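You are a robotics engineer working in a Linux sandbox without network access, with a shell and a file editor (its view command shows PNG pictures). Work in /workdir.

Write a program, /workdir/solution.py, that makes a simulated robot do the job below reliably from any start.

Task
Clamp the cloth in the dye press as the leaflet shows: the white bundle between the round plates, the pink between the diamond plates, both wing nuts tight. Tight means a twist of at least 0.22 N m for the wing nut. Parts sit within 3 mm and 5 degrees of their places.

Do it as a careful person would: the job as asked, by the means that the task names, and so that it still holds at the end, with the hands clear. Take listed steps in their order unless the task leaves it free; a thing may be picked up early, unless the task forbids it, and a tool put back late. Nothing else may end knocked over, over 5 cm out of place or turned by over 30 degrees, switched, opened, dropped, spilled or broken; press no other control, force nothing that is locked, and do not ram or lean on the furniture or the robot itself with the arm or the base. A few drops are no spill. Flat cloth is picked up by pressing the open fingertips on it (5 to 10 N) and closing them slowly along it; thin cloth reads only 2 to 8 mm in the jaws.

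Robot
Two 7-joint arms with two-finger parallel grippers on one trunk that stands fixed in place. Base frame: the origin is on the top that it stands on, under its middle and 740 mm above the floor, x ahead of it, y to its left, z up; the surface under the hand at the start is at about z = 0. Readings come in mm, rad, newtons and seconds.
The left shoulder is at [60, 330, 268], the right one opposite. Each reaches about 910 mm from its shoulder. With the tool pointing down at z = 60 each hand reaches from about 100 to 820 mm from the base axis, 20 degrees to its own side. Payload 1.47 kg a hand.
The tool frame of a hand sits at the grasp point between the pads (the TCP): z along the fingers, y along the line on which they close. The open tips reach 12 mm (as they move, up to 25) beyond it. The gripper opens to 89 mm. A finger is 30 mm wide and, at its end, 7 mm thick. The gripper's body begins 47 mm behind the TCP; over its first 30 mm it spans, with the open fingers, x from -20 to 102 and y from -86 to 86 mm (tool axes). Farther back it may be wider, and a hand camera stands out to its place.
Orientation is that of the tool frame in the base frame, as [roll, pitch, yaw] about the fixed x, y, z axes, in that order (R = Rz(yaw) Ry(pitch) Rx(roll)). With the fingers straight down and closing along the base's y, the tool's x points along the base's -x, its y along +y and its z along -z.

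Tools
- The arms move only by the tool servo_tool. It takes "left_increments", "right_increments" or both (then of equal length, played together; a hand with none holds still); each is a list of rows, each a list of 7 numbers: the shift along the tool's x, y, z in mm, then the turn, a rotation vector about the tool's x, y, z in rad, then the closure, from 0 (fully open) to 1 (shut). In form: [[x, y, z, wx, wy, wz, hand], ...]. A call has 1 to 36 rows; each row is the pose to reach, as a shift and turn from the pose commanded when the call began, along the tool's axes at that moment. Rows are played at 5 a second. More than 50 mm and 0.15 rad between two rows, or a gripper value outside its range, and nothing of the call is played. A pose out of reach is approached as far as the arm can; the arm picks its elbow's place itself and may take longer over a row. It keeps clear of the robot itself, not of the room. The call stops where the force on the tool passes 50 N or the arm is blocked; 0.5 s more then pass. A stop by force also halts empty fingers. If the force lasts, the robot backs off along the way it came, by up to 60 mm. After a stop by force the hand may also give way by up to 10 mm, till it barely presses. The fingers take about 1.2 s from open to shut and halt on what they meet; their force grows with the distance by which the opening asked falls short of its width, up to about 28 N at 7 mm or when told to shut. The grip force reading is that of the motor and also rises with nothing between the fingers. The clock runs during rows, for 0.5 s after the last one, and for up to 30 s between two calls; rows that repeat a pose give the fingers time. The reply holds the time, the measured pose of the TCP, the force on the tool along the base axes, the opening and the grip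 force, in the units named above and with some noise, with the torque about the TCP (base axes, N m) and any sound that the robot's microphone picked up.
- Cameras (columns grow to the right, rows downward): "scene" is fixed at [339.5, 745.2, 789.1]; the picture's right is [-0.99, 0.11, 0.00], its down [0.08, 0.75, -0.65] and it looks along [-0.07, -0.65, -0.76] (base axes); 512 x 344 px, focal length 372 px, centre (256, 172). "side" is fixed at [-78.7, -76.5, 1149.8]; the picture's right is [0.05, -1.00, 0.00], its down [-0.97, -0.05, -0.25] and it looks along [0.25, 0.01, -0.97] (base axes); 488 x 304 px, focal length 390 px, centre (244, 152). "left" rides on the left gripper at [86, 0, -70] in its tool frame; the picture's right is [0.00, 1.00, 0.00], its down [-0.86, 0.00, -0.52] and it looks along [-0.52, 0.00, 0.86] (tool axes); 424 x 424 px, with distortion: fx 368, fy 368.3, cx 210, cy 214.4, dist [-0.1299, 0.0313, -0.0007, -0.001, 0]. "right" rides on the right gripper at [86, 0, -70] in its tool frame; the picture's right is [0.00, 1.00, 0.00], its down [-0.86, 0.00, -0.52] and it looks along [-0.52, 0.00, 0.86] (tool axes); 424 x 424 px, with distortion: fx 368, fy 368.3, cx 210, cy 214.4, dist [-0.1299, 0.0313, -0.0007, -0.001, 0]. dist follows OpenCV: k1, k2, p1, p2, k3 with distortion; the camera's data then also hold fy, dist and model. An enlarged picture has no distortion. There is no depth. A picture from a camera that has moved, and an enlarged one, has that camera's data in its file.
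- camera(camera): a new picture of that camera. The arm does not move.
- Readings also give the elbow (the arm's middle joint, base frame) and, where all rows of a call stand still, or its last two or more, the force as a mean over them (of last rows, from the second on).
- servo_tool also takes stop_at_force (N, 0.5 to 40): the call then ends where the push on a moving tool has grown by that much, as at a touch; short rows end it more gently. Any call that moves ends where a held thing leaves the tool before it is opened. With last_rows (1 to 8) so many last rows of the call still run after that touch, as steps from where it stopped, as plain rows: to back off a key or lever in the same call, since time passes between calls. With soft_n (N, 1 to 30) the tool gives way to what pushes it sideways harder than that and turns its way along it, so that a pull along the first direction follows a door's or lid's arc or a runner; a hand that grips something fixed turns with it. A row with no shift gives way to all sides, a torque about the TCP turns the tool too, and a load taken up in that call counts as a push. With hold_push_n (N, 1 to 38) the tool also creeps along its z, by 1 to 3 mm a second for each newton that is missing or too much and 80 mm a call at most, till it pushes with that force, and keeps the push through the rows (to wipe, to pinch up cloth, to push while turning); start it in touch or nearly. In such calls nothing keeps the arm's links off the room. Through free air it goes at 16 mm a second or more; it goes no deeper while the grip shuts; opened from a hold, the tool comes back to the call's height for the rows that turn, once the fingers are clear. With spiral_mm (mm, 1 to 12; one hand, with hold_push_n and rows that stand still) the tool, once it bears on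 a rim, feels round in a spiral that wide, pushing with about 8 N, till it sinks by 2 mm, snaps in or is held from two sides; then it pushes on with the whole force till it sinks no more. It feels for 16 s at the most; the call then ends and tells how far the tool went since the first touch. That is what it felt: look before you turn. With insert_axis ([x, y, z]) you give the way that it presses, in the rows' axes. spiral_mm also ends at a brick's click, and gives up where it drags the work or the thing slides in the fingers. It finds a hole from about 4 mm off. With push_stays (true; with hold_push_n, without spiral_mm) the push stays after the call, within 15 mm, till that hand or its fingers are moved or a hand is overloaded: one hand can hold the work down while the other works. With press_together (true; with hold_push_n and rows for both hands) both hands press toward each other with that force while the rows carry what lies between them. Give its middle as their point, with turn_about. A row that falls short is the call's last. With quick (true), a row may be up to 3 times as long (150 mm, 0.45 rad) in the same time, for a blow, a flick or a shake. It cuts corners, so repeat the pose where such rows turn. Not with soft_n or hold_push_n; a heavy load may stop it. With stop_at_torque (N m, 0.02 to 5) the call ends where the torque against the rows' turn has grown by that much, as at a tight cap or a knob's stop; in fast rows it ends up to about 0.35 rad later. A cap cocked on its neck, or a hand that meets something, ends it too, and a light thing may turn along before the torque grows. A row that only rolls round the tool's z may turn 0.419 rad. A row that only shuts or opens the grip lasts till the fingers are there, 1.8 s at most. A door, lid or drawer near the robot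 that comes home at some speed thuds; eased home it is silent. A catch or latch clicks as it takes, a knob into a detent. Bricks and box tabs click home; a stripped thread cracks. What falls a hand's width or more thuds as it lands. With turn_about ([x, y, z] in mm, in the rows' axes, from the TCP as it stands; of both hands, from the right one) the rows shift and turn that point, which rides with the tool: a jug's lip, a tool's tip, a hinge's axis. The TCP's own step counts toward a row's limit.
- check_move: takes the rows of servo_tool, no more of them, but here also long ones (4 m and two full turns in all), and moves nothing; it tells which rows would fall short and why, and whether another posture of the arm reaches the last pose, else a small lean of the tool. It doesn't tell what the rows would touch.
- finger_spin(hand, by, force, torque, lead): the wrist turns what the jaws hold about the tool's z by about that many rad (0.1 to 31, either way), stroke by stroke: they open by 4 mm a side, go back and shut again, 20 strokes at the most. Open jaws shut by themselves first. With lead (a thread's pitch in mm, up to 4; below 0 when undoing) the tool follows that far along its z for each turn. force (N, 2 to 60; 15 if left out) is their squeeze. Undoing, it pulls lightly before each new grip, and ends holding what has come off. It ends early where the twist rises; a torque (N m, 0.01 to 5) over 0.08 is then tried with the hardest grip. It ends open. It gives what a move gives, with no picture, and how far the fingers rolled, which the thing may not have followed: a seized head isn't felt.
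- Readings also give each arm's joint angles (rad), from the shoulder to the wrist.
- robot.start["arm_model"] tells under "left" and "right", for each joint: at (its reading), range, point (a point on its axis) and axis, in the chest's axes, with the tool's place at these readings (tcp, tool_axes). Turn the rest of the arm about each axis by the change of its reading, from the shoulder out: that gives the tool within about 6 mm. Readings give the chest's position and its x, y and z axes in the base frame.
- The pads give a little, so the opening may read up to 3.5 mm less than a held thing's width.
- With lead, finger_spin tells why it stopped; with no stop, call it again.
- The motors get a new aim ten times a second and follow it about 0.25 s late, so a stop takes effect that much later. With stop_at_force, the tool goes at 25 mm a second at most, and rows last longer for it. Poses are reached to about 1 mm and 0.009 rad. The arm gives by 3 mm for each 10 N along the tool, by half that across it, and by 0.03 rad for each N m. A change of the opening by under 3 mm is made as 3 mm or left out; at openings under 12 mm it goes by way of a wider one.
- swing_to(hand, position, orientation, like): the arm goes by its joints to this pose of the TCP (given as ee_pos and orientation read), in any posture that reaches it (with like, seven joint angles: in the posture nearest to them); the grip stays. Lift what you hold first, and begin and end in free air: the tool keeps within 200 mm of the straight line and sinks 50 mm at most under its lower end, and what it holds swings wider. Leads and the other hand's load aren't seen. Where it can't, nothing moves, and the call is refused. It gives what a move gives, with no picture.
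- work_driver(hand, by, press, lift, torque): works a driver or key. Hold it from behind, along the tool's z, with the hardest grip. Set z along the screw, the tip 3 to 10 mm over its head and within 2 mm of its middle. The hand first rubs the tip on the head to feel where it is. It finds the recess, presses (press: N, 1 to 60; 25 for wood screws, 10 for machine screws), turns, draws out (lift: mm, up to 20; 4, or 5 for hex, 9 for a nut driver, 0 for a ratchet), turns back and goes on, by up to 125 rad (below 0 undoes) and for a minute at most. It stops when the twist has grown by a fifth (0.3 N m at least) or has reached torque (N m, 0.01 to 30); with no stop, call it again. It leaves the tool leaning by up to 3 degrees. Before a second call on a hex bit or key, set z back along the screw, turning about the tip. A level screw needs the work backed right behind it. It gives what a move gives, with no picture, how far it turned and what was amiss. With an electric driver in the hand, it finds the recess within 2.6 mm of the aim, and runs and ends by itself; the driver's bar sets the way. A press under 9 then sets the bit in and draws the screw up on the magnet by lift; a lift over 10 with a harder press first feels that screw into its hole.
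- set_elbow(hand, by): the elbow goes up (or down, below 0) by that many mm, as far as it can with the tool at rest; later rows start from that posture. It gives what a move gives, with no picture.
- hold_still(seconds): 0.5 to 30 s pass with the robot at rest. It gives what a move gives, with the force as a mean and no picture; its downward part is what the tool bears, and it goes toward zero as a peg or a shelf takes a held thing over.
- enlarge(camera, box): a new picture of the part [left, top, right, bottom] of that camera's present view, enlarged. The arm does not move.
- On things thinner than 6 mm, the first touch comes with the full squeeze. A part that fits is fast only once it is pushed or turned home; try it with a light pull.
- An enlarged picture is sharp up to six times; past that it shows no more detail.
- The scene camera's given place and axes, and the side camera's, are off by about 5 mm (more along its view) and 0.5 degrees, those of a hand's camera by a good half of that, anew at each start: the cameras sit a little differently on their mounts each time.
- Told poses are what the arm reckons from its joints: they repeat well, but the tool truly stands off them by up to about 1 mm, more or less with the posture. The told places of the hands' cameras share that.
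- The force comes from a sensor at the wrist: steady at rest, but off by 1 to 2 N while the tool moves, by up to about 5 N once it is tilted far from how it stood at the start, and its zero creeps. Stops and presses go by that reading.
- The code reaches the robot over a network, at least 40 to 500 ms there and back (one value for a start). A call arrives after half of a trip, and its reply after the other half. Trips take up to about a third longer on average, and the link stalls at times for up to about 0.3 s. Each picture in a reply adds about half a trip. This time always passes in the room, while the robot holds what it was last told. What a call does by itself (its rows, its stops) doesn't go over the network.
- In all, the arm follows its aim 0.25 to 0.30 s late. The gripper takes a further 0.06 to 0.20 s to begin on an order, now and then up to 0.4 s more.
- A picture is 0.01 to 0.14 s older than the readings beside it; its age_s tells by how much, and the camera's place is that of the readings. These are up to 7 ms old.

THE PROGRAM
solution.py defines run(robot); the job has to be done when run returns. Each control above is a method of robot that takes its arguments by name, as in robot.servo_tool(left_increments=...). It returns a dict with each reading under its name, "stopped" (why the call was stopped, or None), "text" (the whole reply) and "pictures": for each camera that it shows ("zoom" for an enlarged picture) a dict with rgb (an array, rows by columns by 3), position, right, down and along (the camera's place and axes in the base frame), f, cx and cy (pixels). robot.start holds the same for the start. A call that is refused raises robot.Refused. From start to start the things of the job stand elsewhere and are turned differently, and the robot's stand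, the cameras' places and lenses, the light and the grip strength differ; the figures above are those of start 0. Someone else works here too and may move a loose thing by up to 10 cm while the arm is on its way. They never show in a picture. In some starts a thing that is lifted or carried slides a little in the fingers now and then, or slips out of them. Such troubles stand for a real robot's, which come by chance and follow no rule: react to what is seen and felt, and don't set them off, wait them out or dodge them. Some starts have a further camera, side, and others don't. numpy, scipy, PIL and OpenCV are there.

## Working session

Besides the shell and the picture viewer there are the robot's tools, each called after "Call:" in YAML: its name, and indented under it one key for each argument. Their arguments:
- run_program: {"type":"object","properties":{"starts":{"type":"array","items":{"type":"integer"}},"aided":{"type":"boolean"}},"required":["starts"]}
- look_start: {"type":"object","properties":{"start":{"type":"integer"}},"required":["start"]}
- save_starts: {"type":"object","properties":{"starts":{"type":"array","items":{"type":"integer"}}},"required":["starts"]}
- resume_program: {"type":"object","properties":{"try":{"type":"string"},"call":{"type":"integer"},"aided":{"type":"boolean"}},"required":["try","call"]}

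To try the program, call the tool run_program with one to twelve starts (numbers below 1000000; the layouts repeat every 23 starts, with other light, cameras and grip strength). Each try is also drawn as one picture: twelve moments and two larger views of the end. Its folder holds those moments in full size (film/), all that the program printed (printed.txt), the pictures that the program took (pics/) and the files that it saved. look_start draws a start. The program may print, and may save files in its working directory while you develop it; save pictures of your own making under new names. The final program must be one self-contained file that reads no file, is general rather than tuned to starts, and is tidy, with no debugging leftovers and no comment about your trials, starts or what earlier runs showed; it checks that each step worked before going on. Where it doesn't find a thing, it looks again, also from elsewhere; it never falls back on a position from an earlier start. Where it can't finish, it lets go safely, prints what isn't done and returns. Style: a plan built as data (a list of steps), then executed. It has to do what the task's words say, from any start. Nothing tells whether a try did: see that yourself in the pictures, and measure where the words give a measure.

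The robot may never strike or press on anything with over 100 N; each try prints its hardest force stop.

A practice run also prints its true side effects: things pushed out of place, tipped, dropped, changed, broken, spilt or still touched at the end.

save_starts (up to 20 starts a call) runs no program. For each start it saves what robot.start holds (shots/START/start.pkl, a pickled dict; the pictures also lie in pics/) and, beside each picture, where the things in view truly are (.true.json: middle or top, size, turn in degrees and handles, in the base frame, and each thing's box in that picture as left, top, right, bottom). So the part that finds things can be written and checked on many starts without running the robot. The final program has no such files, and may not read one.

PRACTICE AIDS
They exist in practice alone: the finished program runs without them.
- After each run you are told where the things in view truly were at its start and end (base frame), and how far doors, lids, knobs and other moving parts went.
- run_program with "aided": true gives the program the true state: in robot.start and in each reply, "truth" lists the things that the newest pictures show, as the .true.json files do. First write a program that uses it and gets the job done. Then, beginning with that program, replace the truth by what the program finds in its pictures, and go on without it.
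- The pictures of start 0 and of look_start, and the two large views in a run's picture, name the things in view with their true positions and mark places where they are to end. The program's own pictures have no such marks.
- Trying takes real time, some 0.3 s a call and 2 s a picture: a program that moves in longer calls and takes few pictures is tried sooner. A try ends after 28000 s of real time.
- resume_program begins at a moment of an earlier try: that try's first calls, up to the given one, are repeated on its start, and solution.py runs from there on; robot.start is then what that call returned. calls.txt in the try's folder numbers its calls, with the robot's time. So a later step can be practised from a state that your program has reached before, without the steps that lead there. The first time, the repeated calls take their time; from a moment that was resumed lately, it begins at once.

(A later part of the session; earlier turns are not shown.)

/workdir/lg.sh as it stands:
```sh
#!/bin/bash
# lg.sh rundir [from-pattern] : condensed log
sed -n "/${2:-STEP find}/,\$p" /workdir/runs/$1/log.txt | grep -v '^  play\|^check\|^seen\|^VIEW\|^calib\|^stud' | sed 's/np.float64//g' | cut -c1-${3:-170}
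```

```bash
cd /workdir; ./lg.sh 013_start12 "TROUBLE" 130 | head -9; ./lg.sh 013_start12 "STEP pink" 130 | grep -m1 INPLACE;  ./lg.sh 013_start12 "STEP second washer" 130 | head -9; echo ==20; ./lg.sh 013_start20 "TROUBLE" 130 | head -8;  ./lg.sh 013_start20 "STEP first washer" 130 | head -17; echo ==4;  ./lg.sh 013_start4 "STEP second washer" 130 | head -18; python3 mont.py my/s1.png 4 400 $(ls runs/013_start12/d*washer*.jpg | sed -n '2,3p') $(ls runs/013_start20/d*placed*.jpg | tail -4 | head -1)  $(ls runs/013_start4/d*placed*.jpg | sed -n 8p) $(ls runs/013_start4/d*wing*.jpg | head -4)
```

```text
TROUBLE the round plate slipped out of the fingers
STEP first round plate 1 103.6 23 12:19:30
PRESS right 211.39 -13.72 104.48 136.5
INPLACE first round plate [0. 0. 0.] 0.0 0.0
  hunt round plate [277.2  44.6   4.5] [ 0.  0. 96.] 0.88 True
  hunt round plate [277.   44.8   4.5] [ 0.  0. 96.] 0.88 True
  hunt round plate [277.   44.8   4.5] [ 0.  0. 96.] 0.88 True
  hunt round plate [277.2  44.6   4.5] [ 0.  0. 96.] 0.88 True
STEP first round plate 0 131.2 26 12:19:49
INPLACE pink bundle [ 0.44 -0.64  0.  ] 0.3 1.72
STEP second washer 0 536.6 43 12:25:24
PICK right washer [ 82. -36.   4.] Grip(yaw=(5.497787143782138), tilt=0.25, ahead=(0.0), by=1, rise=0.0)
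recognise washer [ 81.76 -34.8   -0.  ] [-0.1   0.74  0.  ] 3.0 0.51 0.42
  hunt washer [ 81.9 -34.8   4. ] [ 0.  0. -2.] 0.66 True
  hunt washer [ 81.4 -34.3   6.1] [-28.   6.  66.] 0.66 False
  hunt washer [ 82.  -34.5   4. ] [ 0.  0. -2.] 0.66 True
  hunt washer [ 81.9 -34.8   4. ] [ 0.  0. -2.] 0.66 True
PICK right washer [ 82. -35.   4.] Grip(yaw=(5.497787143782138), tilt=0.25, ahead=(0.0), by=1, rise=0.0)
recognise washer [ 82.35 -34.49   0.  ] [0.48 0.27 0.  ] -7.4 0.41 0.36
==20
TROUBLE the white bundle slipped out of the fingers
STEP white bundle 1 200.3 27 12:20:35
PRESS left 188.7 87.61 80.6 136.06
INPLACE white bundle [0.12 0.89 0.  ] -0.0 0.89
  hunt white bundle [316.9 327.6   9. ] [ 0.  0. 12.] 0.97 True
  hunt white bundle [317.2 327.4   9. ] [ 0.  0. 12.] 0.97 True
  hunt white bundle [316.7 327.2   9. ] [ 0.  0. 12.] 0.97 True
  hunt white bundle [316.9 327.6   9. ] [ 0.  0. 12.] 0.97 True
STEP first washer 0 622.6 44 12:26:29
PICK left washer [387. -51.   4.] Grip(yaw=(2.356194490192345), tilt=0.0, ahead=0.0, by=1, rise=0.0)
recognise washer [387.91 -51.25   0.  ] [ 0.89 -0.83  0.  ] -87.1 0.74 0.88
gripped 22.9 23.7 28.3 [0.7 0.3 0.5]
INHAND washer [ 0.7  -0.16 26.02] change [-0.   -0.16 -0.08] [-0.    -0.004 -0.057] 0.95 [0.74 0.18]
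BLOCKED -0.82
SPIRAL clock: 657.1
left_ee_pos: [177.7, 20.4, 119.9]
left_orientation: [-3.14, 0.0, -1.445]
left_ft_force: [0.7, 0.5, 1.5]
left_mean force: [0.52, 0.9, 1.78]
left_moment: [-0.07, 0.08, 0.01]
left_finger_gap: 22.3
left_finger_force: 27.8
left_joint angles: [1.363, -0.3, -0.161, 2.686, -0.072, 0.754, -0.182
LOWER first washer left -1.22 entry -24.22
PRESS left 188.79 87.23 80.87 136.14
==4
STEP second washer 0 499.7 35 12:24:36
PICK right washer [ 347. -114.   12.] Grip(yaw=(-2.399124376981735), tilt=0.0, ahead=(0.0), by=2, rise=0.0)
PICK right washer [ 349. -118.    4.] Grip(yaw=(3.9269908169872414), tilt=0.0, ahead=0.0, by=1, rise=0.0)
recognise washer [ 349.37 -118.54    0.  ] [-0.12 -0.01  0.  ] -16.4 0.76 0.91
gripped 22.9 23.7 27.8 [-0.2  0.1  0. ]
INHAND washer [ 0.21 -0.24 26.28] change [-0.   -0.24  0.18] [ 0.    -0.004  0.285] 1.0 [0.94 1.  ]
BLOCKED -1.18
SPIRAL clock: 540.4
left_ee_pos: [200.5, 680.0, 328.9]
left_orientation: [-3.142, 0.007, -0.003]
left_ft_force: [-0.2, -0.1, -0.8]
left_mean force: [-0.34, -0.17, -0.85]
left_moment: [0.03, -0.04, 0.0]
left_finger_gap: 44.1
left_finger_force: 0.0
left_joint angles: [0.129, -0.731, -0.922, 2.058, -0.564, 1.
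LOWER second washer left -1.78 entry -24.78
PRESS right 172.91 -22.39 33.84 136.17
```

View /workdir/my/s1.png

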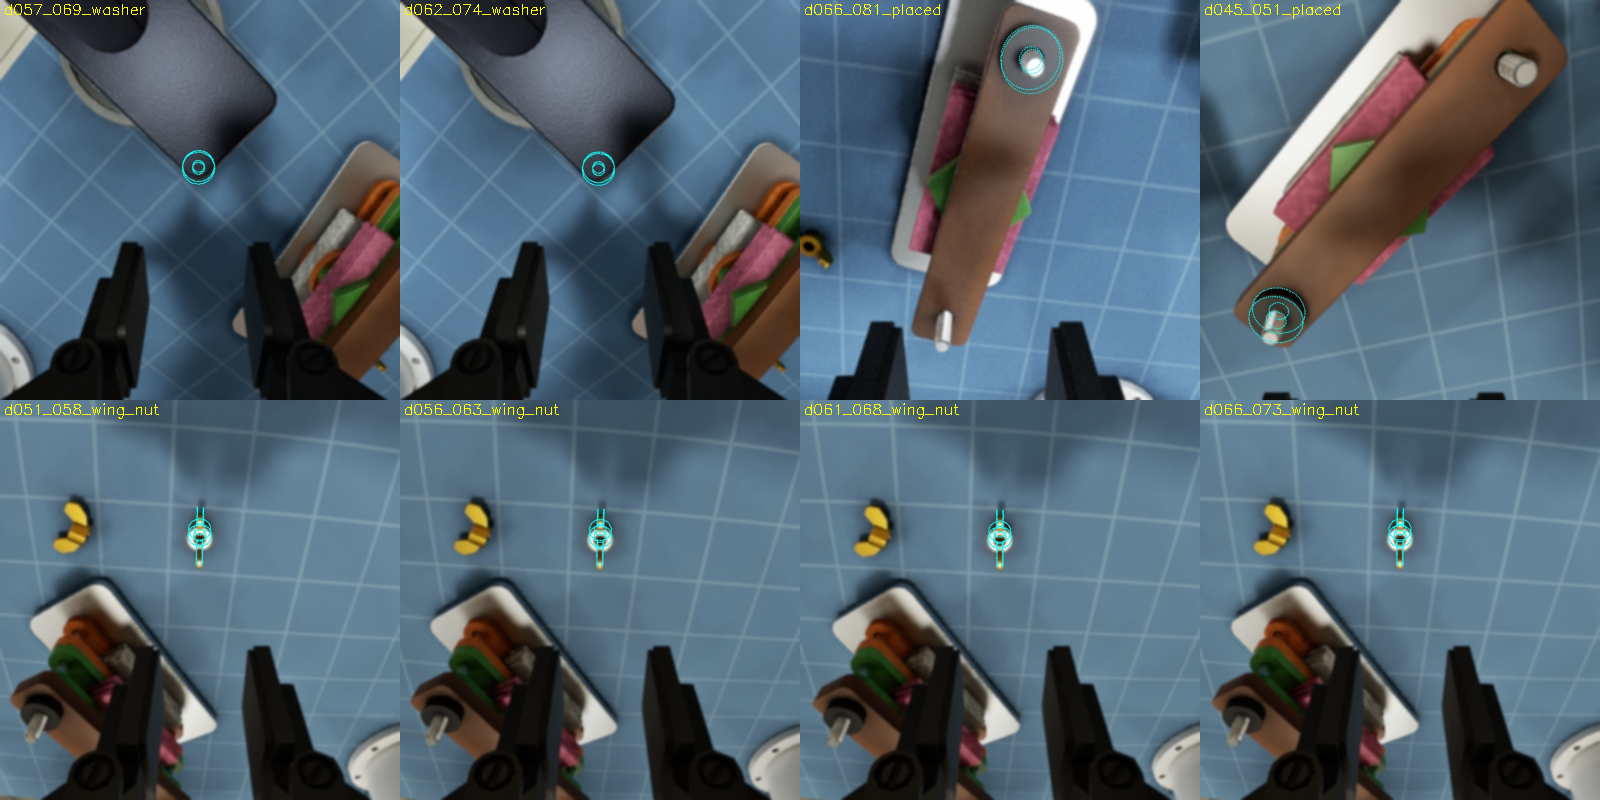

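```bash
cd /workdir; wc -l src/*.py; cat src/a_head.py
```

```text
  241 src/a_head.py
  472 src/b_vision.py
  198 src/c_arm.py
  204 src/d_bench.py
   16 src/dev.py
  695 src/e_job.py
   11 src/t1.py
 1837 total
"""Clamp two cloth bundles in the dye press, in the order of the leaflet.

Lengths are in mm, angles in rad. A part's pose is a 4x4 matrix with its origin in the middle of the
part's underside and x along its length. A hand's pose is [x, y, z, yaw, tilt]: yaw is the heading of
its camera, and tilt turns it about the line on which the jaws close, lifting the camera's side.
"""
from dataclasses import dataclass
from functools import lru_cache
from itertools import islice, product

import cv2
import numpy as np
from scipy import ndimage
from scipy.optimize import least_squares
from scipy.spatial.transform import Rotation

PI = np.pi

# The press and its surroundings
BASE_TOP = 11.0
STUD_TOP = 118.0
STUD_OFFSET = 68.0
THREAD_START = 110.0
THREAD_PITCH = 1.25
TIGHT_TORQUE = 0.22
MAT_SQUARE = 50.0
LEAFLET_SIZE = (193.0, 420.0, 265.0)
CLUTTER_HEIGHT = 86.0

# The robot
SHOULDERS = {"left": np.array([60.0, 330.0, 268.0]), "right": np.array([60.0, -330.0, 268.0])}
CAMERA_PLACE = (86.0, 0.0, -70.0)
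FULL_GAP = 88.9
PAD_HALF_WIDTH = 15.5
TRAVEL_HEIGHT = 168.0


class Trouble(Exception):
    """A move or a check went wrong; the step may be tried again."""


# ---------------------------------------------------------------------------------------- geometry

def shift(x=0.0, y=0.0, z=0.0):
    matrix = np.eye(4)
    matrix[:3, 3] = x, y, z
    return matrix


def turn(axis, angle):
    i, j = {"x": (1, 2), "y": (2, 0), "z": (0, 1)}[axis]
    matrix = np.eye(4)
    matrix[i, i] = matrix[j, j] = np.cos(angle)
    matrix[j, i], matrix[i, j] = np.sin(angle), -np.sin(angle)
    return matrix


def flat_pose(x, y, yaw, z=0.0):
    return shift(x, y, z) @ turn("z", yaw)


def apply(matrix, points):
    return np.asarray(points, float) @ matrix[:3, :3].T + matrix[:3, 3]


def heading(matrix):
    return np.arctan2(matrix[1, 0], matrix[0, 0])


def wrap(value, period=2 * PI):
    return (value + period / 2) % period - period / 2


def distance(a, b):
    """Distance between two points as seen from above."""
    return float(np.hypot(a[0] - b[0], a[1] - b[1]))


def hand_frame(pose):
    return flat_pose(pose[0], pose[1], pose[3], pose[2]) @ turn("y", PI + pose[4])


def hand_pose(frame):
    return np.array([*frame[:3, 3], np.arctan2(-frame[0, 1], frame[1, 1]), np.arctan2(frame[2, 0], -frame[2, 2])])


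def moved(pose, ahead=0.0, left=0.0, up=0.0, yaw=0.0):
    """A hand's pose shifted along and across its heading and upward, and turned."""
    c, s = np.cos(pose[3]), np.sin(pose[3])
    return pose + np.array([ahead * c - left * s, ahead * s + left * c, up, yaw, 0.0])


def at_height(pose, z):
    return moved(pose, up=z - pose[2])


def backed_off(pose, by):
    """A hand's pose drawn back along its fingers."""
    return moved(pose, ahead=by * np.sin(pose[4]), up=by * np.cos(pose[4]))


def tip_reach(gap):
    """How far the fingertips reach beyond the TCP at this opening."""
    return float(np.sqrt(54.7 ** 2 - (gap / 2 - 9.3) ** 2) - 29.6)


def box_points(xs, ys, zs, spacing=1000.0):
    axes = [np.linspace(low, high, int(np.ceil(abs(high - low) / spacing)) + 1) for low, high in (xs, ys, zs)]
    return np.stack(np.meshgrid(*axes), -1).reshape(-1, 3)


def finger_boxes(gap, side):
    tip, inner = tip_reach(gap), side * gap / 2
    return [((-16, 16), (inner, inner + side * 8), (tip - 42, tip)),
            ((-14, 14), (inner, inner + side * 16), (tip - 56, tip - 9))]


def finger_points(gap, side):
    return np.vstack([box_points(*box) for box in finger_boxes(gap, side)])


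def arc(radius, start=0.0, end=360.0, x=0.0, y=0.0):
    angles = np.radians(np.linspace(start, end, int(abs(end - start) / 12) + 2))
    return np.c_[x + radius * np.cos(angles), y + radius * np.sin(angles)]


def both_halves(half):
    return np.vstack([half, -half])


def rounded_rectangle(length, width, radius):
    x, y = length / 2 - radius, width / 2 - radius
    return both_halves(np.vstack([arc(radius, -90, 0, x, -y), arc(radius, 0, 90, x, y)]))


class Shape:
    """A solid made of prisms, each given as (outlines, bottom, top, pose)."""

    def __init__(self, spacing, *prisms):
        self.faces, walls, points, tangents = [], [], [], []
        for outlines, bottom, top, pose in prisms:
            lower, upper = ([apply(pose, np.c_[o, np.full(len(o), z)]) for o in outlines] for z in (bottom, top))
            self.faces += [lower, upper]
            walls += [np.stack([a, np.roll(a, -1, 0), np.roll(b, -1, 0), b], 1) for a, b in zip(lower, upper)]
            for loop in lower + upper:
                sides = np.roll(loop, -1, 0) - loop
                lengths = np.linalg.norm(sides, axis=1)
                ends = np.cumsum(lengths)
                along = np.arange(spacing / 2, ends[-1], spacing)
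                side = np.searchsorted(ends, along)
                tangents.append(sides[side] / lengths[side, None])
                points.append(loop[side] + tangents[-1] * (along - ends[side] + lengths[side])[:, None])
        self.walls, self.points, self.tangents = np.vstack(walls), np.vstack(points), np.vstack(tangents)

    def silhouette(self, project, size):
        """The pixels that the solid covers; project takes its points to pixels."""
        def fixed_point(points):
            pixels = np.clip(project(points.reshape(-1, 3)), -4000, 4000)
            return np.round(pixels * 16).astype(np.int32).reshape(*points.shape[:-1], 2)

        mask = np.zeros(size, np.uint8)
        for face in self.faces:
            cv2.fillPoly(mask, [fixed_point(loop) for loop in face], 1, shift=4)
        for wall in fixed_point(self.walls):
            cv2.fillConvexPoly(mask, wall, 1, shift=4)
        return mask


def slab(spacing, height, *outlines):
    return Shape(spacing, (outlines, 0.0, height, np.eye(4)))


# ------------------------------------------------------------------------------------------- parts

@dataclass(frozen=True, eq=False)
class Kind:
    name: str
    colour: str
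    shape: Shape
    length: float
    width: float
    height: float
    holes: int
    pivot: float = 0.0      # height at which a small part is held to stand it up from its side


STUD_HOLES = arc(4.75, x=STUD_OFFSET), arc(4.75, x=-STUD_OFFSET)
PLATE_END = arc(12, -90, 90, STUD_OFFSET)
ROUND_OUTLINE = both_halves(np.vstack([PLATE_END, arc(26, 27.5, 152.5)]))
DIAMOND_OUTLINE = both_halves(np.vstack([PLATE_END, [(17, 12), (0, 27), (-17, 12)]]))
WING = np.array([(7, 3), (14, 5.5), (19.3, 12.6), (18, 19), (16.5, 20), (12.4, 20), (10.6, 19), (6.5, 11.8)])
NUT_SHAPE = Shape(0.8, ((arc(7.8), arc(4.1)), 0, 12, np.eye(4)), ((WING, WING * [-1, 1]), -2, 2, turn("x", PI / 2)))
BUNDLE_SHAPE = slab(2, 18, rounded_rectangle(88, 54, 2))
BASE_SHAPE = Shape(3, ((rounded_rectangle(190, 80, 10),), BASE_TOP - 0.5, BASE_TOP, np.eye(4)))

BASE = Kind("dye press base", "any", BASE_SHAPE, 190, 80, BASE_TOP, 0)
ROUND = Kind("round plate", "orange", slab(1.5, 9, ROUND_OUTLINE, *STUD_HOLES), 158, 52, 9, 2)
DIAMOND = Kind("diamond plate", "green", slab(1.5, 9, DIAMOND_OUTLINE, *STUD_HOLES), 158, 54, 9, 2)
WHITE = Kind("white bundle", "pale", BUNDLE_SHAPE, 88, 54, 18, 0)
PINK = Kind("pink bundle", "pink", BUNDLE_SHAPE, 88, 54, 18, 0)
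BAR = Kind("clamp bar", "brown", slab(1.5, 12, rounded_rectangle(170, 32, 6), *STUD_HOLES), 170, 32, 12, 2)
WASHER = Kind("washer", "black", slab(0.8, 8, arc(11.9), arc(4.4)), 24, 24, 8, 1, pivot=4.0)
NUT = Kind("wing nut", "brass", NUT_SHAPE, 39, 16, 20, 1, pivot=13.5)


def on_its_side(kind, roll=0.0):
    """The pose of a small part that lies on its side with its pivot above the origin."""
    return shift(z=kind.width / 2) @ turn("x", PI / 2) @ turn("z", roll) @ shift(z=-kind.pivot)


@dataclass(eq=False)
class Thing:
    kind: Kind
    pose: np.ndarray
    score: float = 1.0

    @property
    def middle(self):
        return apply(self.pose, [0, 0, self.kind.height / 2])

    @property
    def points(self):
        return apply(self.pose, self.kind.shape.points)

    @property
    def upright(self):
        return self.pose[2, 2] > 0.998

    @property
    def on_mat(self):
        """Whether it lies on the mat in one of the usual ways."""
        return self.points[:, 2].min() < 2 and (self.upright or self.kind.pivot and abs(self.pose[2, 2]) < 0.01)

    def settled(self):
        """How it is likely to lie once it is let go on the mat."""
        pose = turn("z", heading(self.pose))
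        if self.kind.pivot and abs(self.pose[2, 2]) < 0.05:
            pose = turn("z", np.arctan2(self.pose[0, 2], -self.pose[1, 2])) @ on_its_side(self.kind)
        return Thing(self.kind, shift(*(self.middle - Thing(self.kind, pose).middle)[:2]) @ pose)
```

```bash
cd /workdir; cat src/b_vision.py
```

```text
# ------------------------------------------------------------------------------------------ seeing

def sample(image, pixels, outside=0.0):
    """Interpolated values of an image at an (n, m, 2) array of pixels."""
    return cv2.remap(image, pixels.astype(np.float32), None, cv2.INTER_LINEAR,
                     borderMode=cv2.BORDER_CONSTANT, borderValue=outside)


def disc(radius):
    size = 2 * int(round(radius)) + 1
    return cv2.getStructuringElement(cv2.MORPH_ELLIPSE, (size, size))


def camera_frame(picture):
    frame = shift(*picture["position"])
    axes = np.column_stack([picture["right"], picture["down"], picture["along"]])
    frame[:3, :3] = Rotation.from_matrix(axes).as_matrix()
    return frame


def nudged(pose, change, axes=np.eye(3)):
    """A pose shifted by change[:3] and turned about its origin by change[3:], along the given axes."""
    result = pose.copy()
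    result[:3, :3] = Rotation.from_rotvec(axes @ change[3:6]).as_matrix() @ pose[:3, :3]
    result[:3, 3] += axes @ change[:3]
    return result


class Camera:
    """Where a camera sits on its carrier, and how the blue mat looks to it."""

    def __init__(self, mount):
        self.told_mount = self.mount = mount
        self.mat_colours = []
        self.grid_sightings = []

    def mat_colour(self, tones):
        blue = (tones[..., 1] - tones[..., 0] > 0.22) & (tones[..., 1] > 0.05) & (tones[..., 2] > 4.0)
        if blue.mean() > 0.2:
            self.mat_colours.append(np.median(tones[blue], axis=0))
            return np.r_[np.median(self.mat_colours, axis=0)[:2], self.mat_colours[-1][2]]
        return np.median(self.mat_colours or [(-0.27, 0.19, 4.8)], axis=0)

    def calibrate(self, view):
        """Refine the mount so that the mat's lines make one square grid in all views so far."""
        pixels = view.grid_pixels()
        if len(pixels) < 300:
            return
        self.grid_sightings.append((view.carrier, view.rays(pixels[::len(pixels) // 500 + 1])))
        if len(self.grid_sightings) < 3:
            return

        def mount(x):
            return nudged(self.told_mount, x[:6] * [1, 1, 1, 0.002, 0.002, 0.002])

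        def on_mat(x):
            points = [hit_plane(carrier @ mount(x), rays, 0.0) for carrier, rays in self.grid_sightings]
            return apply(flat_pose(x[6], x[7], x[8] * 0.002), np.vstack(points))[:, :2]

        def misfit(x):
            off = wrap(on_mat(x), MAT_SQUARE)
            return np.r_[np.where(abs(off[:, 0]) < abs(off[:, 1]), off[:, 0], off[:, 1]), 0.05 * x[:6]]

        x = np.zeros(9)
        x[6:8] = -np.angle(np.exp(2j * PI * on_mat(x) / MAT_SQUARE).mean(0)) * MAT_SQUARE / (2 * PI)
        for scale in (3.0, 0.5):
            x = least_squares(misfit, x, loss="cauchy", f_scale=scale, max_nfev=40).x
        log('calib', len(self.grid_sightings), np.round(x, 2), np.median(abs(misfit(x))))  #D
        if np.median(abs(misfit(x))) < 0.8:
            self.mount = mount(x)


def hit_plane(frame, rays, z):
    directions = rays @ frame[:3, :3].T
    return frame[:3, 3] + directions * ((z - frame[2, 3]) / np.minimum(directions[:, 2:], -1e-3))


class View:
    """A picture, the camera's place when it was taken, and its pixels sorted by colour."""

    def __init__(self, picture, camera, carrier=np.eye(4), gap=None):
        self.camera, self.carrier = camera, carrier
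        self.focal = np.array([picture["f"], picture.get("fy", picture["f"])], float)
        self.centre = np.array([picture["cx"], picture["cy"]], float) - 0.5
        self.lens = np.array(picture.get("dist", np.zeros(5)), float)
        self.rgb = cv2.GaussianBlur(np.asarray(picture["rgb"], np.float32), (0, 0), 0.8)
        self.size = self.rgb.shape[:2]
        self.hidden = np.zeros(self.size, np.uint8)
        self.colours = self.sort_colours()
        if gap is not None:
            for side in (-1, 1):
                self.hide(cv2.dilate(self.hull(apply(carrier, finger_points(gap, side))), disc(3)))

    @property
    def frame(self):
        return self.carrier @ self.camera.mount

    def sort_colours(self):
        logs = np.log(self.rgb + 8)
        tones = np.dstack([logs[..., 0] - logs[..., 1], logs[..., 2] - logs[..., 1], logs.mean(2)])
        grey = self.camera.mat_colour(tones) + [0.3, -0.23, 0.0]
        red, blue, light = np.moveaxis(tones - grey, 2, 0)
        warm = red - blue
        mat = (warm < -0.25) & (red > -0.55) & (red < -0.08) & (blue > 0.04) & (light > -1.15)
        reddish = (warm > 0.14) & (red > 0.04) & (blue < -0.05)
        masks = {
            "mat": mat,
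            "any": ~mat & (light > -0.7),
            "pale": (abs(red) < 0.16) & (abs(blue) < 0.16) & (abs(warm) < 0.25) & (light > -0.6),
            "orange": reddish & ((light > -0.3) | (blue < -1.25 * red)),
            "brown": reddish & (light < 0.15) & (blue > -1.25 * red),
            "green": (red < -0.06) & (blue < -0.08),
            "pink": (red > 0.16) & (blue > -0.2 * red),
            "brass": (blue < -0.16) & (red > -0.15) & (red < -0.75 * blue),
            "black": (light < -0.15) & ~mat & (abs(red) < 0.22) & (blue > -0.2),
        }
        return {name: mask.astype(np.uint8) for name, mask in masks.items()}

    def hide(self, mask):
        self.hidden = self.hidden | mask
        self.colours = {name: colour & (1 - mask) for name, colour in self.colours.items()}

    def project(self, points):
        frame = self.frame
        local = (np.asarray(points, float) - frame[:3, 3]) @ frame[:3, :3]
        x, y = np.moveaxis(local[..., :2] / np.maximum(local[..., 2:], 1.0), -1, 0)
        k1, k2, p1, p2, _ = self.lens
        r2 = np.minimum(x * x + y * y, 1.5)
        scale = 1 + k1 * r2 + k2 * r2 * r2 + 2 * p1 * np.clip(y, -1, 1) + 2 * p2 * np.clip(x, -1, 1)
        return np.stack([x * scale + p2 * r2, y * scale + p1 * r2], -1) * self.focal + self.centre

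    def rays(self, pixels):
        plain = ((np.asarray(pixels, float) - self.centre) / self.focal).reshape(-1, 1, 2)
        plain = cv2.undistortPoints(plain, np.eye(3), self.lens).reshape(-1, 2)
        return np.c_[plain, np.ones(len(plain))]

    def pixels_per_mm(self, point):
        return self.focal[0] / max((point - self.frame[:3, 3]) @ self.frame[:3, 2], 1.0)

    def shows(self, points):
        return sample(self.hidden, self.project(points)[None], outside=1)[0] == 0

    def hull(self, points):
        corners = cv2.convexHull(np.clip(np.round(self.project(points)), -4000, 4000).astype(np.int32))
        return cv2.fillConvexPoly(np.zeros(self.size, np.uint8), corners, 1)

    def silhouette(self, shape, pose, scale=1):
        size = self.size[0] * scale, self.size[1] * scale
        return shape.silhouette(lambda points: self.project(apply(pose, points)) * scale, size)

    def grid_pixels(self):
        """Points along the middle of the mat's pale lines."""
        image = np.log(self.rgb[..., :2].mean(2) + 4)
        gx, gy, xx, xy, yy = (ndimage.gaussian_filter(image, 1.3, order=order, truncate=6)
                              for order in ((0, 1), (1, 0), (0, 2), (1, 1), (2, 0)))
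        across = (xx + yy) / 2 - np.hypot((xx - yy) / 2, xy)
        angle = 0.5 * np.arctan2(2 * xy, xx - yy) + PI / 2
        offset = -(gx * np.cos(angle) + gy * np.sin(angle)) / np.minimum(across, -1e-9)
        mat = cv2.erode(cv2.morphologyEx(self.colours["mat"], cv2.MORPH_CLOSE, disc(2)), disc(5))
        ridge = (mat > 0) & (across < -0.008) & (abs(offset) < 0.55) & (abs(xx + yy - across) < -0.3 * across)
        rows, columns = np.nonzero(ridge)
        return np.c_[columns + (offset * np.cos(angle))[ridge], rows + (offset * np.sin(angle))[ridge]]


def find_edges(view, kind, pose, reach):
    """Match a part's outline to the picture's edges, up to reach pixels away.

    Gives the outline's visible points, their outward normals, the matched pixels and the edges' strengths.
    """
    shape = kind.shape
    pixels = view.project(apply(pose, shape.points))
    along = view.project(apply(pose, shape.points + 0.1 * shape.tangents)) - pixels
    normals = along[:, ::-1] * [1, -1] / np.maximum(np.linalg.norm(along, axis=1, keepdims=True), 1e-9)
    ahead, behind = sample(view.silhouette(shape, pose, 2), 2 * np.stack([pixels + normals, pixels - normals]))
    keep = (ahead != behind) & view.shows(apply(pose, shape.points))
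    keep &= np.all((pixels > 4) & (pixels < np.array(view.size[::-1]) - 5), axis=1)
    normals = np.where((ahead > behind)[:, None], -normals, normals)[keep]
    if not keep.any():
        return shape.points[keep], normals, pixels[keep], np.zeros(0)
    steps = np.arange(-reach - 2, reach + 3)
    lines = pixels[keep, None] + steps[:, None] * normals[:, None]
    rgb = sample(view.rgb, lines)
    own = sample(view.colours[kind.colour].astype(np.float32), lines)
    covered = sample(view.hidden, lines, outside=1)
    contrast = np.linalg.norm(rgb[:, 3:-1] - rgb[:, 1:-3], axis=2)
    strength = contrast / (contrast + 15) * own[:, :-4] * (1 - 0.7 * own[:, 4:]) * (1 - covered[:, 4:])
    best = np.argmax(strength * (1 - 0.3 * (steps[2:-2] / reach) ** 2), axis=1)
    index = np.arange(len(best))
    before, peak, after = (contrast[index, np.clip(best + k, 0, 2 * reach)] for k in (-1, 0, 1))
    fraction = np.clip(0.5 * (after - before) / np.maximum(2 * peak - before - after, 1e-3), -1, 1)
    found = pixels[keep] + (best - reach + fraction)[:, None] * normals
    return shape.points[keep], normals, found, strength[index, best]


ON_A_PLANE = (20, 20, 0, 0, 0, 0.5)


def fit(views, kind, start, freedom=ON_A_PLANE, search=6.0, axes=np.eye(3)):
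    """Fit a part's pose to pictures; freedom is how far it may shift along and turn about the axes.

    Gives the pose and the share of the visible outline that lies on edges.
    """
    freedom = np.array(freedom, float)
    x, support = np.zeros(6), 0.0

    def pose_at(y):
        return nudged(start, y * freedom, axes)

    def offsets(y, matches):
        pose = pose_at(y)
        return np.concatenate([((view.project(apply(pose, points)) - found) * normals).sum(1)
                               for view, (points, normals, found, _) in zip(views, matches)])

    widest = search * max(view.pixels_per_mm(start[:3, 3]) for view in views)
    for share in (1.0, 0.7, 0.4, 0.2, 0.0, 0.0):
        reach = int(np.clip(widest * share, 3, 60))
        matches = [find_edges(view, kind, pose_at(x), reach) for view in views]
        strength = np.concatenate([match[3] for match in matches])
        if (strength > 0.08).sum() < 12:
            return pose_at(x), 0.0
        for _ in range(3):
            errors = offsets(x, matches)
            slopes = np.column_stack([(offsets(x + 1e-3 * step, matches) - errors) / 1e-3 for step in np.eye(6)])
            weights = strength * (strength > 0.08) / (1 + (errors / (0.3 * reach)) ** 2)
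            weights *= 150 / weights.sum()
            x -= np.linalg.solve(slopes.T * weights @ slopes + np.eye(6), slopes.T * weights @ errors + x)
        support = np.mean((abs(offsets(x, matches)) < 1.8) & (strength > 0.08))
    return pose_at(x), float(support)


def likeness(view, kind, pose):
    """How well a part's colour fills its outline and stops there (up to 1), and the share of mat round it."""
    inside = view.silhouette(kind.shape, pose)
    width = np.clip(3 * view.pixels_per_mm(pose[:3, 3]), 3, 12)
    ring = (cv2.dilate(inside, disc(width + 1)) > cv2.dilate(inside, disc(1))) & (view.hidden == 0)
    core = (cv2.erode(inside, disc(1)) > 0) & (view.hidden == 0)
    if core.sum() < 8 or ring.sum() < 8:
        return 0.0, 0.0
    own = view.colours[kind.colour]
    return float(own[core].mean() - own[ring].mean()), float(view.colours["mat"][ring].mean())


class Chart:
    """A raster over the table."""

    def __init__(self, cell, low=(-140, -840), high=(760, 840)):
        self.cell, self.low = cell, np.array(low, float)
        self.xy = np.stack(np.meshgrid(*(np.arange(a, b, cell, dtype=float) for a, b in zip(low, high))), -1)
        self.size = self.xy.shape[:2]

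    def pixels(self, points):
        return (points[..., :2] - self.low) / self.cell

    def points(self, z):
        return np.dstack([self.xy, np.full(self.size, z)])

    def footprint(self, shape, pose):
        return shape.silhouette(lambda points: self.pixels(apply(pose, points)), self.size)

    def cells(self, points):
        columns, rows = np.moveaxis(np.round(self.pixels(points)).astype(int), -1, 0)
        return np.clip(rows, 0, self.size[0] - 1), np.clip(columns, 0, self.size[1] - 1)

    def read(self, raster, points):
        return raster[self.cells(points)]


def footprint_matches(view, mask, height, kernels, least):
    """Places where the mask, seen from above, best matches one of the kernels, each with that kernel's index."""
    rows, columns = np.nonzero(mask[::3, ::3])
    if len(rows) < 4:
        return []
    spread = np.clip(hit_plane(view.frame, view.rays(3 * np.c_[columns, rows]), height)[:, :2], (-140, -840), (720, 840))
    margin = 1.5 * len(kernels[0])
    chart = Chart(3, spread.min(0) - margin, spread.max(0) + margin)
    above = sample(mask + np.float32(0.4) * view.hidden, view.project(chart.points(height)), outside=0.4)
    scores = np.array([cv2.filter2D(above, -1, kernel.astype(np.float32)) for kernel in kernels])
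    best = scores.max(axis=0)
    peaks = sorted(np.argwhere((best > least) & (best == cv2.dilate(best, disc(7)))), key=lambda p: -best[tuple(p)])
    return [(np.r_[chart.xy[row, column], height], scores[:, row, column].argmax()) for row, column in peaks[:6]]


def large_part_guesses(view, kind, mask):
    radius = 3 * int(kind.length / 6 + 7)
    stencil = Chart(3, (-radius, -radius), (radius + 1, radius + 1))
    yaws, kernels = np.arange(0, PI, PI / 24), []
    for yaw in yaws:
        inside = stencil.footprint(kind.shape, turn("z", yaw))
        core, ring = cv2.erode(inside, disc(1)), cv2.dilate(inside, disc(3)) - inside
        kernels.append(core / core.sum() - ring / ring.sum())
    for place, index in footprint_matches(view, mask, kind.height, kernels, 0.52):
        yield [flat_pose(*place[:2], yaws[index])]


def small_part_guesses(view, kind, mask):
    """For each spot of about the right size, the likeliest ways in which a small part may stand or lie."""
    yaws = np.arange(0, 2 * PI, PI / 9)
    if kind is NUT:
        families = [(np.eye(4), yaws[:9])] + [(on_its_side(kind, roll), yaws) for roll in (0.0, -0.32, 0.32)]
    else:
        families = [(np.eye(4), yaws[:1]), (on_its_side(kind), yaws[:9])]
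    away = np.linalg.norm(Chart(3, (-30, -30), (31, 31)).xy, axis=2)
    core, ring = away < 11, (away > kind.length / 2 + 4) & (away < kind.length / 2 + 11)

    def centroid(pixels):
        rows, columns = np.nonzero(pixels)
        return hit_plane(view.frame, view.rays([columns.mean(), rows.mean()]), 8.0)[0] if len(rows) else place

    for place, _ in footprint_matches(view, mask, 8.0, [core / core.sum() - ring / ring.sum()], 0.3):
        spot = mask & view.hull(place + np.pad(arc(kind.length / 2 + 6), ((0, 0), (0, 1))))
        middle = centroid(spot)

        def centred(pose):
            pose = shift(*middle[:2]) @ pose
            return shift(*(middle - centroid(view.silhouette(kind.shape, pose)))) @ pose

        def overlap(pose):
            drawn = view.silhouette(kind.shape, pose)
            return np.count_nonzero(drawn & spot) / np.count_nonzero(drawn | spot)

        if spot.sum() > 20:
            yield [max((centred(turn("z", yaw) @ rest) for yaw in turns), key=overlap) for rest, turns in families]


def detect(view, kind, ignore=0):
    """The things of one kind that lie on the mat in this view, outside the pixels to ignore."""
    mask = view.colours[kind.colour] & (1 - ignore)
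    things = []
    for guesses in (small_part_guesses if kind.pivot else large_part_guesses)(view, kind, mask):
        tried = []
        for guess in guesses:
            pose, support = fit([view], kind, guess, search=3.0 if kind.pivot else 7.0)
            filled, on_mat = likeness(view, kind, pose)
            seen = view.shows(apply(pose, kind.shape.points)).mean()
            if on_mat > 0.25 and seen > (0.9 if kind.pivot else 0.7):
                tried.append(Thing(kind, pose, (filled + support) / 2 - 0.3 * (1 - seen)))
        things += sorted(tried, key=lambda thing: -thing.score)[:1]
    return [thing for thing in things if thing.score > 0.68]


class Hunt:
    """The search of several views for a part that may lie in any way, among things already known."""
    CELL = 2.5

    def __init__(self, views, kind, known):
        self.views, self.kind, self.clues = views, kind, []
        for view in views:
            own = view.colours[kind.colour] > 0
            covered, explained = view.hidden > 0, np.zeros(view.size, bool)
            for thing in sorted(known, key=lambda thing: thing.middle[2]):
                inside = view.silhouette(thing.kind.shape, thing.pose)
                alike = own[inside > 0].sum() > 0.3 * inside.sum()
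                explained[(cv2.dilate(inside, disc(3)) if alike else inside) > 0] = alike
                covered |= (inside > 0) & (thing.middle[2] > 22)
            self.clues.append((own & ~explained, own & explained, covered & ~own))

    def agreement(self, pose):
        """How well the part, at this pose, accounts for the pixels of its colour that nothing else explains."""
        matched = total = 0.0
        for view, (new, shared, covered) in zip(self.views, self.clues):
            inside = view.silhouette(self.kind.shape, pose)
            near = cv2.dilate(inside, disc(10)) > inside
            inside = inside > 0
            matched += new[inside].sum() + 0.5 * shared[inside].sum()
            total += inside.sum() - 0.3 * shared[inside].sum() - 0.8 * covered[inside].sum() + new[near].sum()
        return matched / max(total, 1.0)

    def likelihood(self, points):
        """For each point, how much it looks like a piece of the part from all sides."""
        possible, evidence = 1.0, 0.0
        for view, (new, shared, covered) in zip(self.views, self.clues):
            pixels = view.project(points)
            allowed, seen = (cv2.dilate(np.float32(image), disc(1)) for image in (new | shared | covered, new + 0.4 * shared))
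            possible *= 0.3 + 0.7 * sample(allowed, pixels, outside=1.0)
            evidence += sample(seen, pixels)
        return possible * evidence / len(self.views)

    def guesses(self, place, floor):
        """Likely poses near a place, by a random search; floor gives the height of what is known at any point."""
        chart = Chart(self.CELL, place[:2] - 190, place[:2] + 190)
        ground = floor(chart.xy) - 2
        field = np.dstack([self.likelihood(chart.points(z)) * (z >= ground) for z in np.arange(0, 150, self.CELL)])
        field = np.pad(field.transpose(1, 0, 2), 1)
        origin = np.r_[chart.low, 0] - self.CELL
        half = np.array([self.kind.length, self.kind.width, self.kind.height]) / 2
        edge = self.kind.shape.points[::len(self.kind.shape.points) // 70] - [0, 0, half[2]]
        probes = np.vstack([edge * (1 - 1 / half), edge * (1 + 6 / half)])
        weights = np.repeat([1.0, -0.6], len(edge))
        random = np.random.default_rng(0)

        def scores(values, middles, turns):
            points = middles[:, None] + np.einsum("nij,pj->npi", turns.as_matrix(), probes)
            cells = np.clip(np.round((points - origin) / self.CELL).astype(int), 0, np.array(field.shape) - 1)
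            return values[tuple(np.moveaxis(cells, 2, 0))] @ weights

        coarse, fine = (ndimage.gaussian_filter(field, sigma) for sigma in (1.2, 0.5))
        labels, count = ndimage.label(coarse > 0.55 * coarse.max())
        sizes = ndimage.sum(coarse ** 2, labels, np.arange(1, count + 1))
        for label in np.repeat(np.argsort(-sizes)[:3] + 1, 3):
            middles = origin + self.CELL * random.choice(np.argwhere(labels == label), 3000)
            angles = random.uniform(-PI, PI, (3000, 3))
            angles[:, :2] *= random.uniform(0, 1, (3000, 2)) ** 3
            turns = Rotation.from_euler("xyz", angles)
            for spread in np.geomspace(7.0, 0.5, 14):
                best = np.repeat(np.argsort(-scores(coarse if spread > 2 else fine, middles, turns))[:40], 20)
                steps = spread * random.normal(size=(800, 6)) * random.uniform(size=(800, 1))
                middles = middles[best] + steps[:, :3]
                turns = turns[best] * Rotation.from_rotvec(steps[:, 3:] / half[[1, 0, 0]])
            best = int(np.argmax(scores(fine, middles, turns)))
            pose = shift(*middles[best])
            pose[:3, :3] = turns[best].as_matrix()
            yield pose @ turn("x", PI * (pose[2, 2] < 0 and self.kind is not NUT)) @ shift(z=-half[2])

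    def find(self, place, floor):
        """The part, or None. It is taken to lie plainly on the mat unless another pose fits clearly better."""
        def refined(poses, freedom):
            poses = poses + [fit(self.views, self.kind, pose, freedom, 3.0)[0] for pose in poses]
            return [Thing(self.kind, pose, self.agreement(pose)) for pose in poses]

        things = refined([thing.pose for view in self.views for thing in detect(view, self.kind)], ON_A_PLANE)
        if all(thing.score < 0.8 for thing in things):
            things += refined(list(self.guesses(place, floor)), (3, 3, 3, 0.1, 0.1, 0.1))
        best = max(things, key=lambda thing: thing.score + 0.08 * thing.on_mat, default=None)
        for t in sorted(things, key=lambda t: -t.score)[:3] + [best] * bool(best): log('  hunt', t.kind.name, np.round(t.middle, 1), np.round(Rotation.from_matrix(t.pose[:3, :3]).as_euler('xyz', degrees=True)), round(t.score, 2), bool(t.on_mat))  #D
        for view in self.views * bool(best): draw(view, 'hunt', best.points)  #D
        return best if best and best.score > 0.45 else None


def find_stud(view, expected, search):
    """The place of a stud's tip near the expected one, by the edges of its end and sides, or None."""
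    toward = view.frame[:2, 3] - expected[:2]
    facing = flat_pose(expected[0], expected[1], np.arctan2(toward[1], toward[0]), STUD_TOP)
    curves = [np.c_[line, np.full(len(line), z)] for line, z in ((arc(3.0), 0.0), (arc(4.0, 90, 270), -1.0))]
    curves += [np.c_[np.zeros(14), np.full(14, side), np.linspace(-1, -14, 14)] for side in (-4, 4)]
    points = apply(facing, np.vstack([(curve[1:] + curve[:-1]) / 2 for curve in curves]))
    along = np.vstack([np.diff(view.project(apply(facing, curve)), axis=0) for curve in curves])
    normals = along[:, ::-1] * [1, -1] / np.linalg.norm(along, axis=1, keepdims=True)
    scale = view.pixels_per_mm(points[0])
    offset = np.zeros(3)
    for radius, step, blur in ((search, 0.3, max(0.2 * scale, 0.5)), (0.5, 0.05, 0.4)):
        image = cv2.GaussianBlur(view.rgb, (0, 0), blur)
        offsets = offset + box_points((-radius, radius), (-radius, radius), (0, 0), step)
        pixels = view.project(points + offsets[:, None])
        gx, gy = (sample(cv2.Sobel(image, -1, *order, scale=1 / 8), pixels) for order in ((1, 0), (0, 1)))
        across = np.linalg.norm(gx * normals[:, :1] + gy * normals[:, 1:], axis=2)
        total = np.sqrt((gx ** 2 + gy ** 2).sum(2))
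        scores = ((across / (total + 1e-3)) ** 4 * total / (total + 5)).mean(1)
        offset = offsets[np.argmax(scores)]
    tip = facing[:3, 3] + offset
    log('stud', np.round(tip, 2), np.round(offset, 2), round(scores.max(), 2)); draw(view, 'stud', points + offset)  #D
    return tip if scores.max() > 0.36 and view.shows(points + offset).mean() > 0.9 else None


def find_leaflet(chart, bare):
    """The pose of the middle of the leaflet's front edge, from where the mat is seen to be bare."""
    depth, width, _ = LEAFLET_SIZE
    stencil = Chart(chart.cell, (-280, -280), (281, 281))
    found = []
    for yaw in np.radians(np.arange(-30, 31, 1.5)):
        x, y, _ = np.moveaxis(apply(turn("z", -yaw), stencil.points(0.0)), 2, 0)
        inside = (x > 0) & (x < 0.6 * depth) & (abs(y) < width / 2)
        rim = inside & ((x < 16) | (abs(y) > width / 2 - 16))
        ring = (x > -16) & (x < 0.3 * depth) & (abs(y) < width / 2 + 16) & ~inside
        kernel = ring / ring.sum() - rim / rim.sum() - inside / inside.sum()
        scores = cv2.filter2D(bare.astype(np.float32), -1, kernel.astype(np.float32))
        scores[(chart.xy[..., 0] < 250) | (chart.xy[..., 0] > 620)] = -1
        best = np.unravel_index(np.argmax(scores), scores.shape)
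        found.append((scores[best], *chart.xy[best], yaw))
    log('leaflet', np.round(max(found), 2))  #D
    return flat_pose(*max(found)[1:])
```

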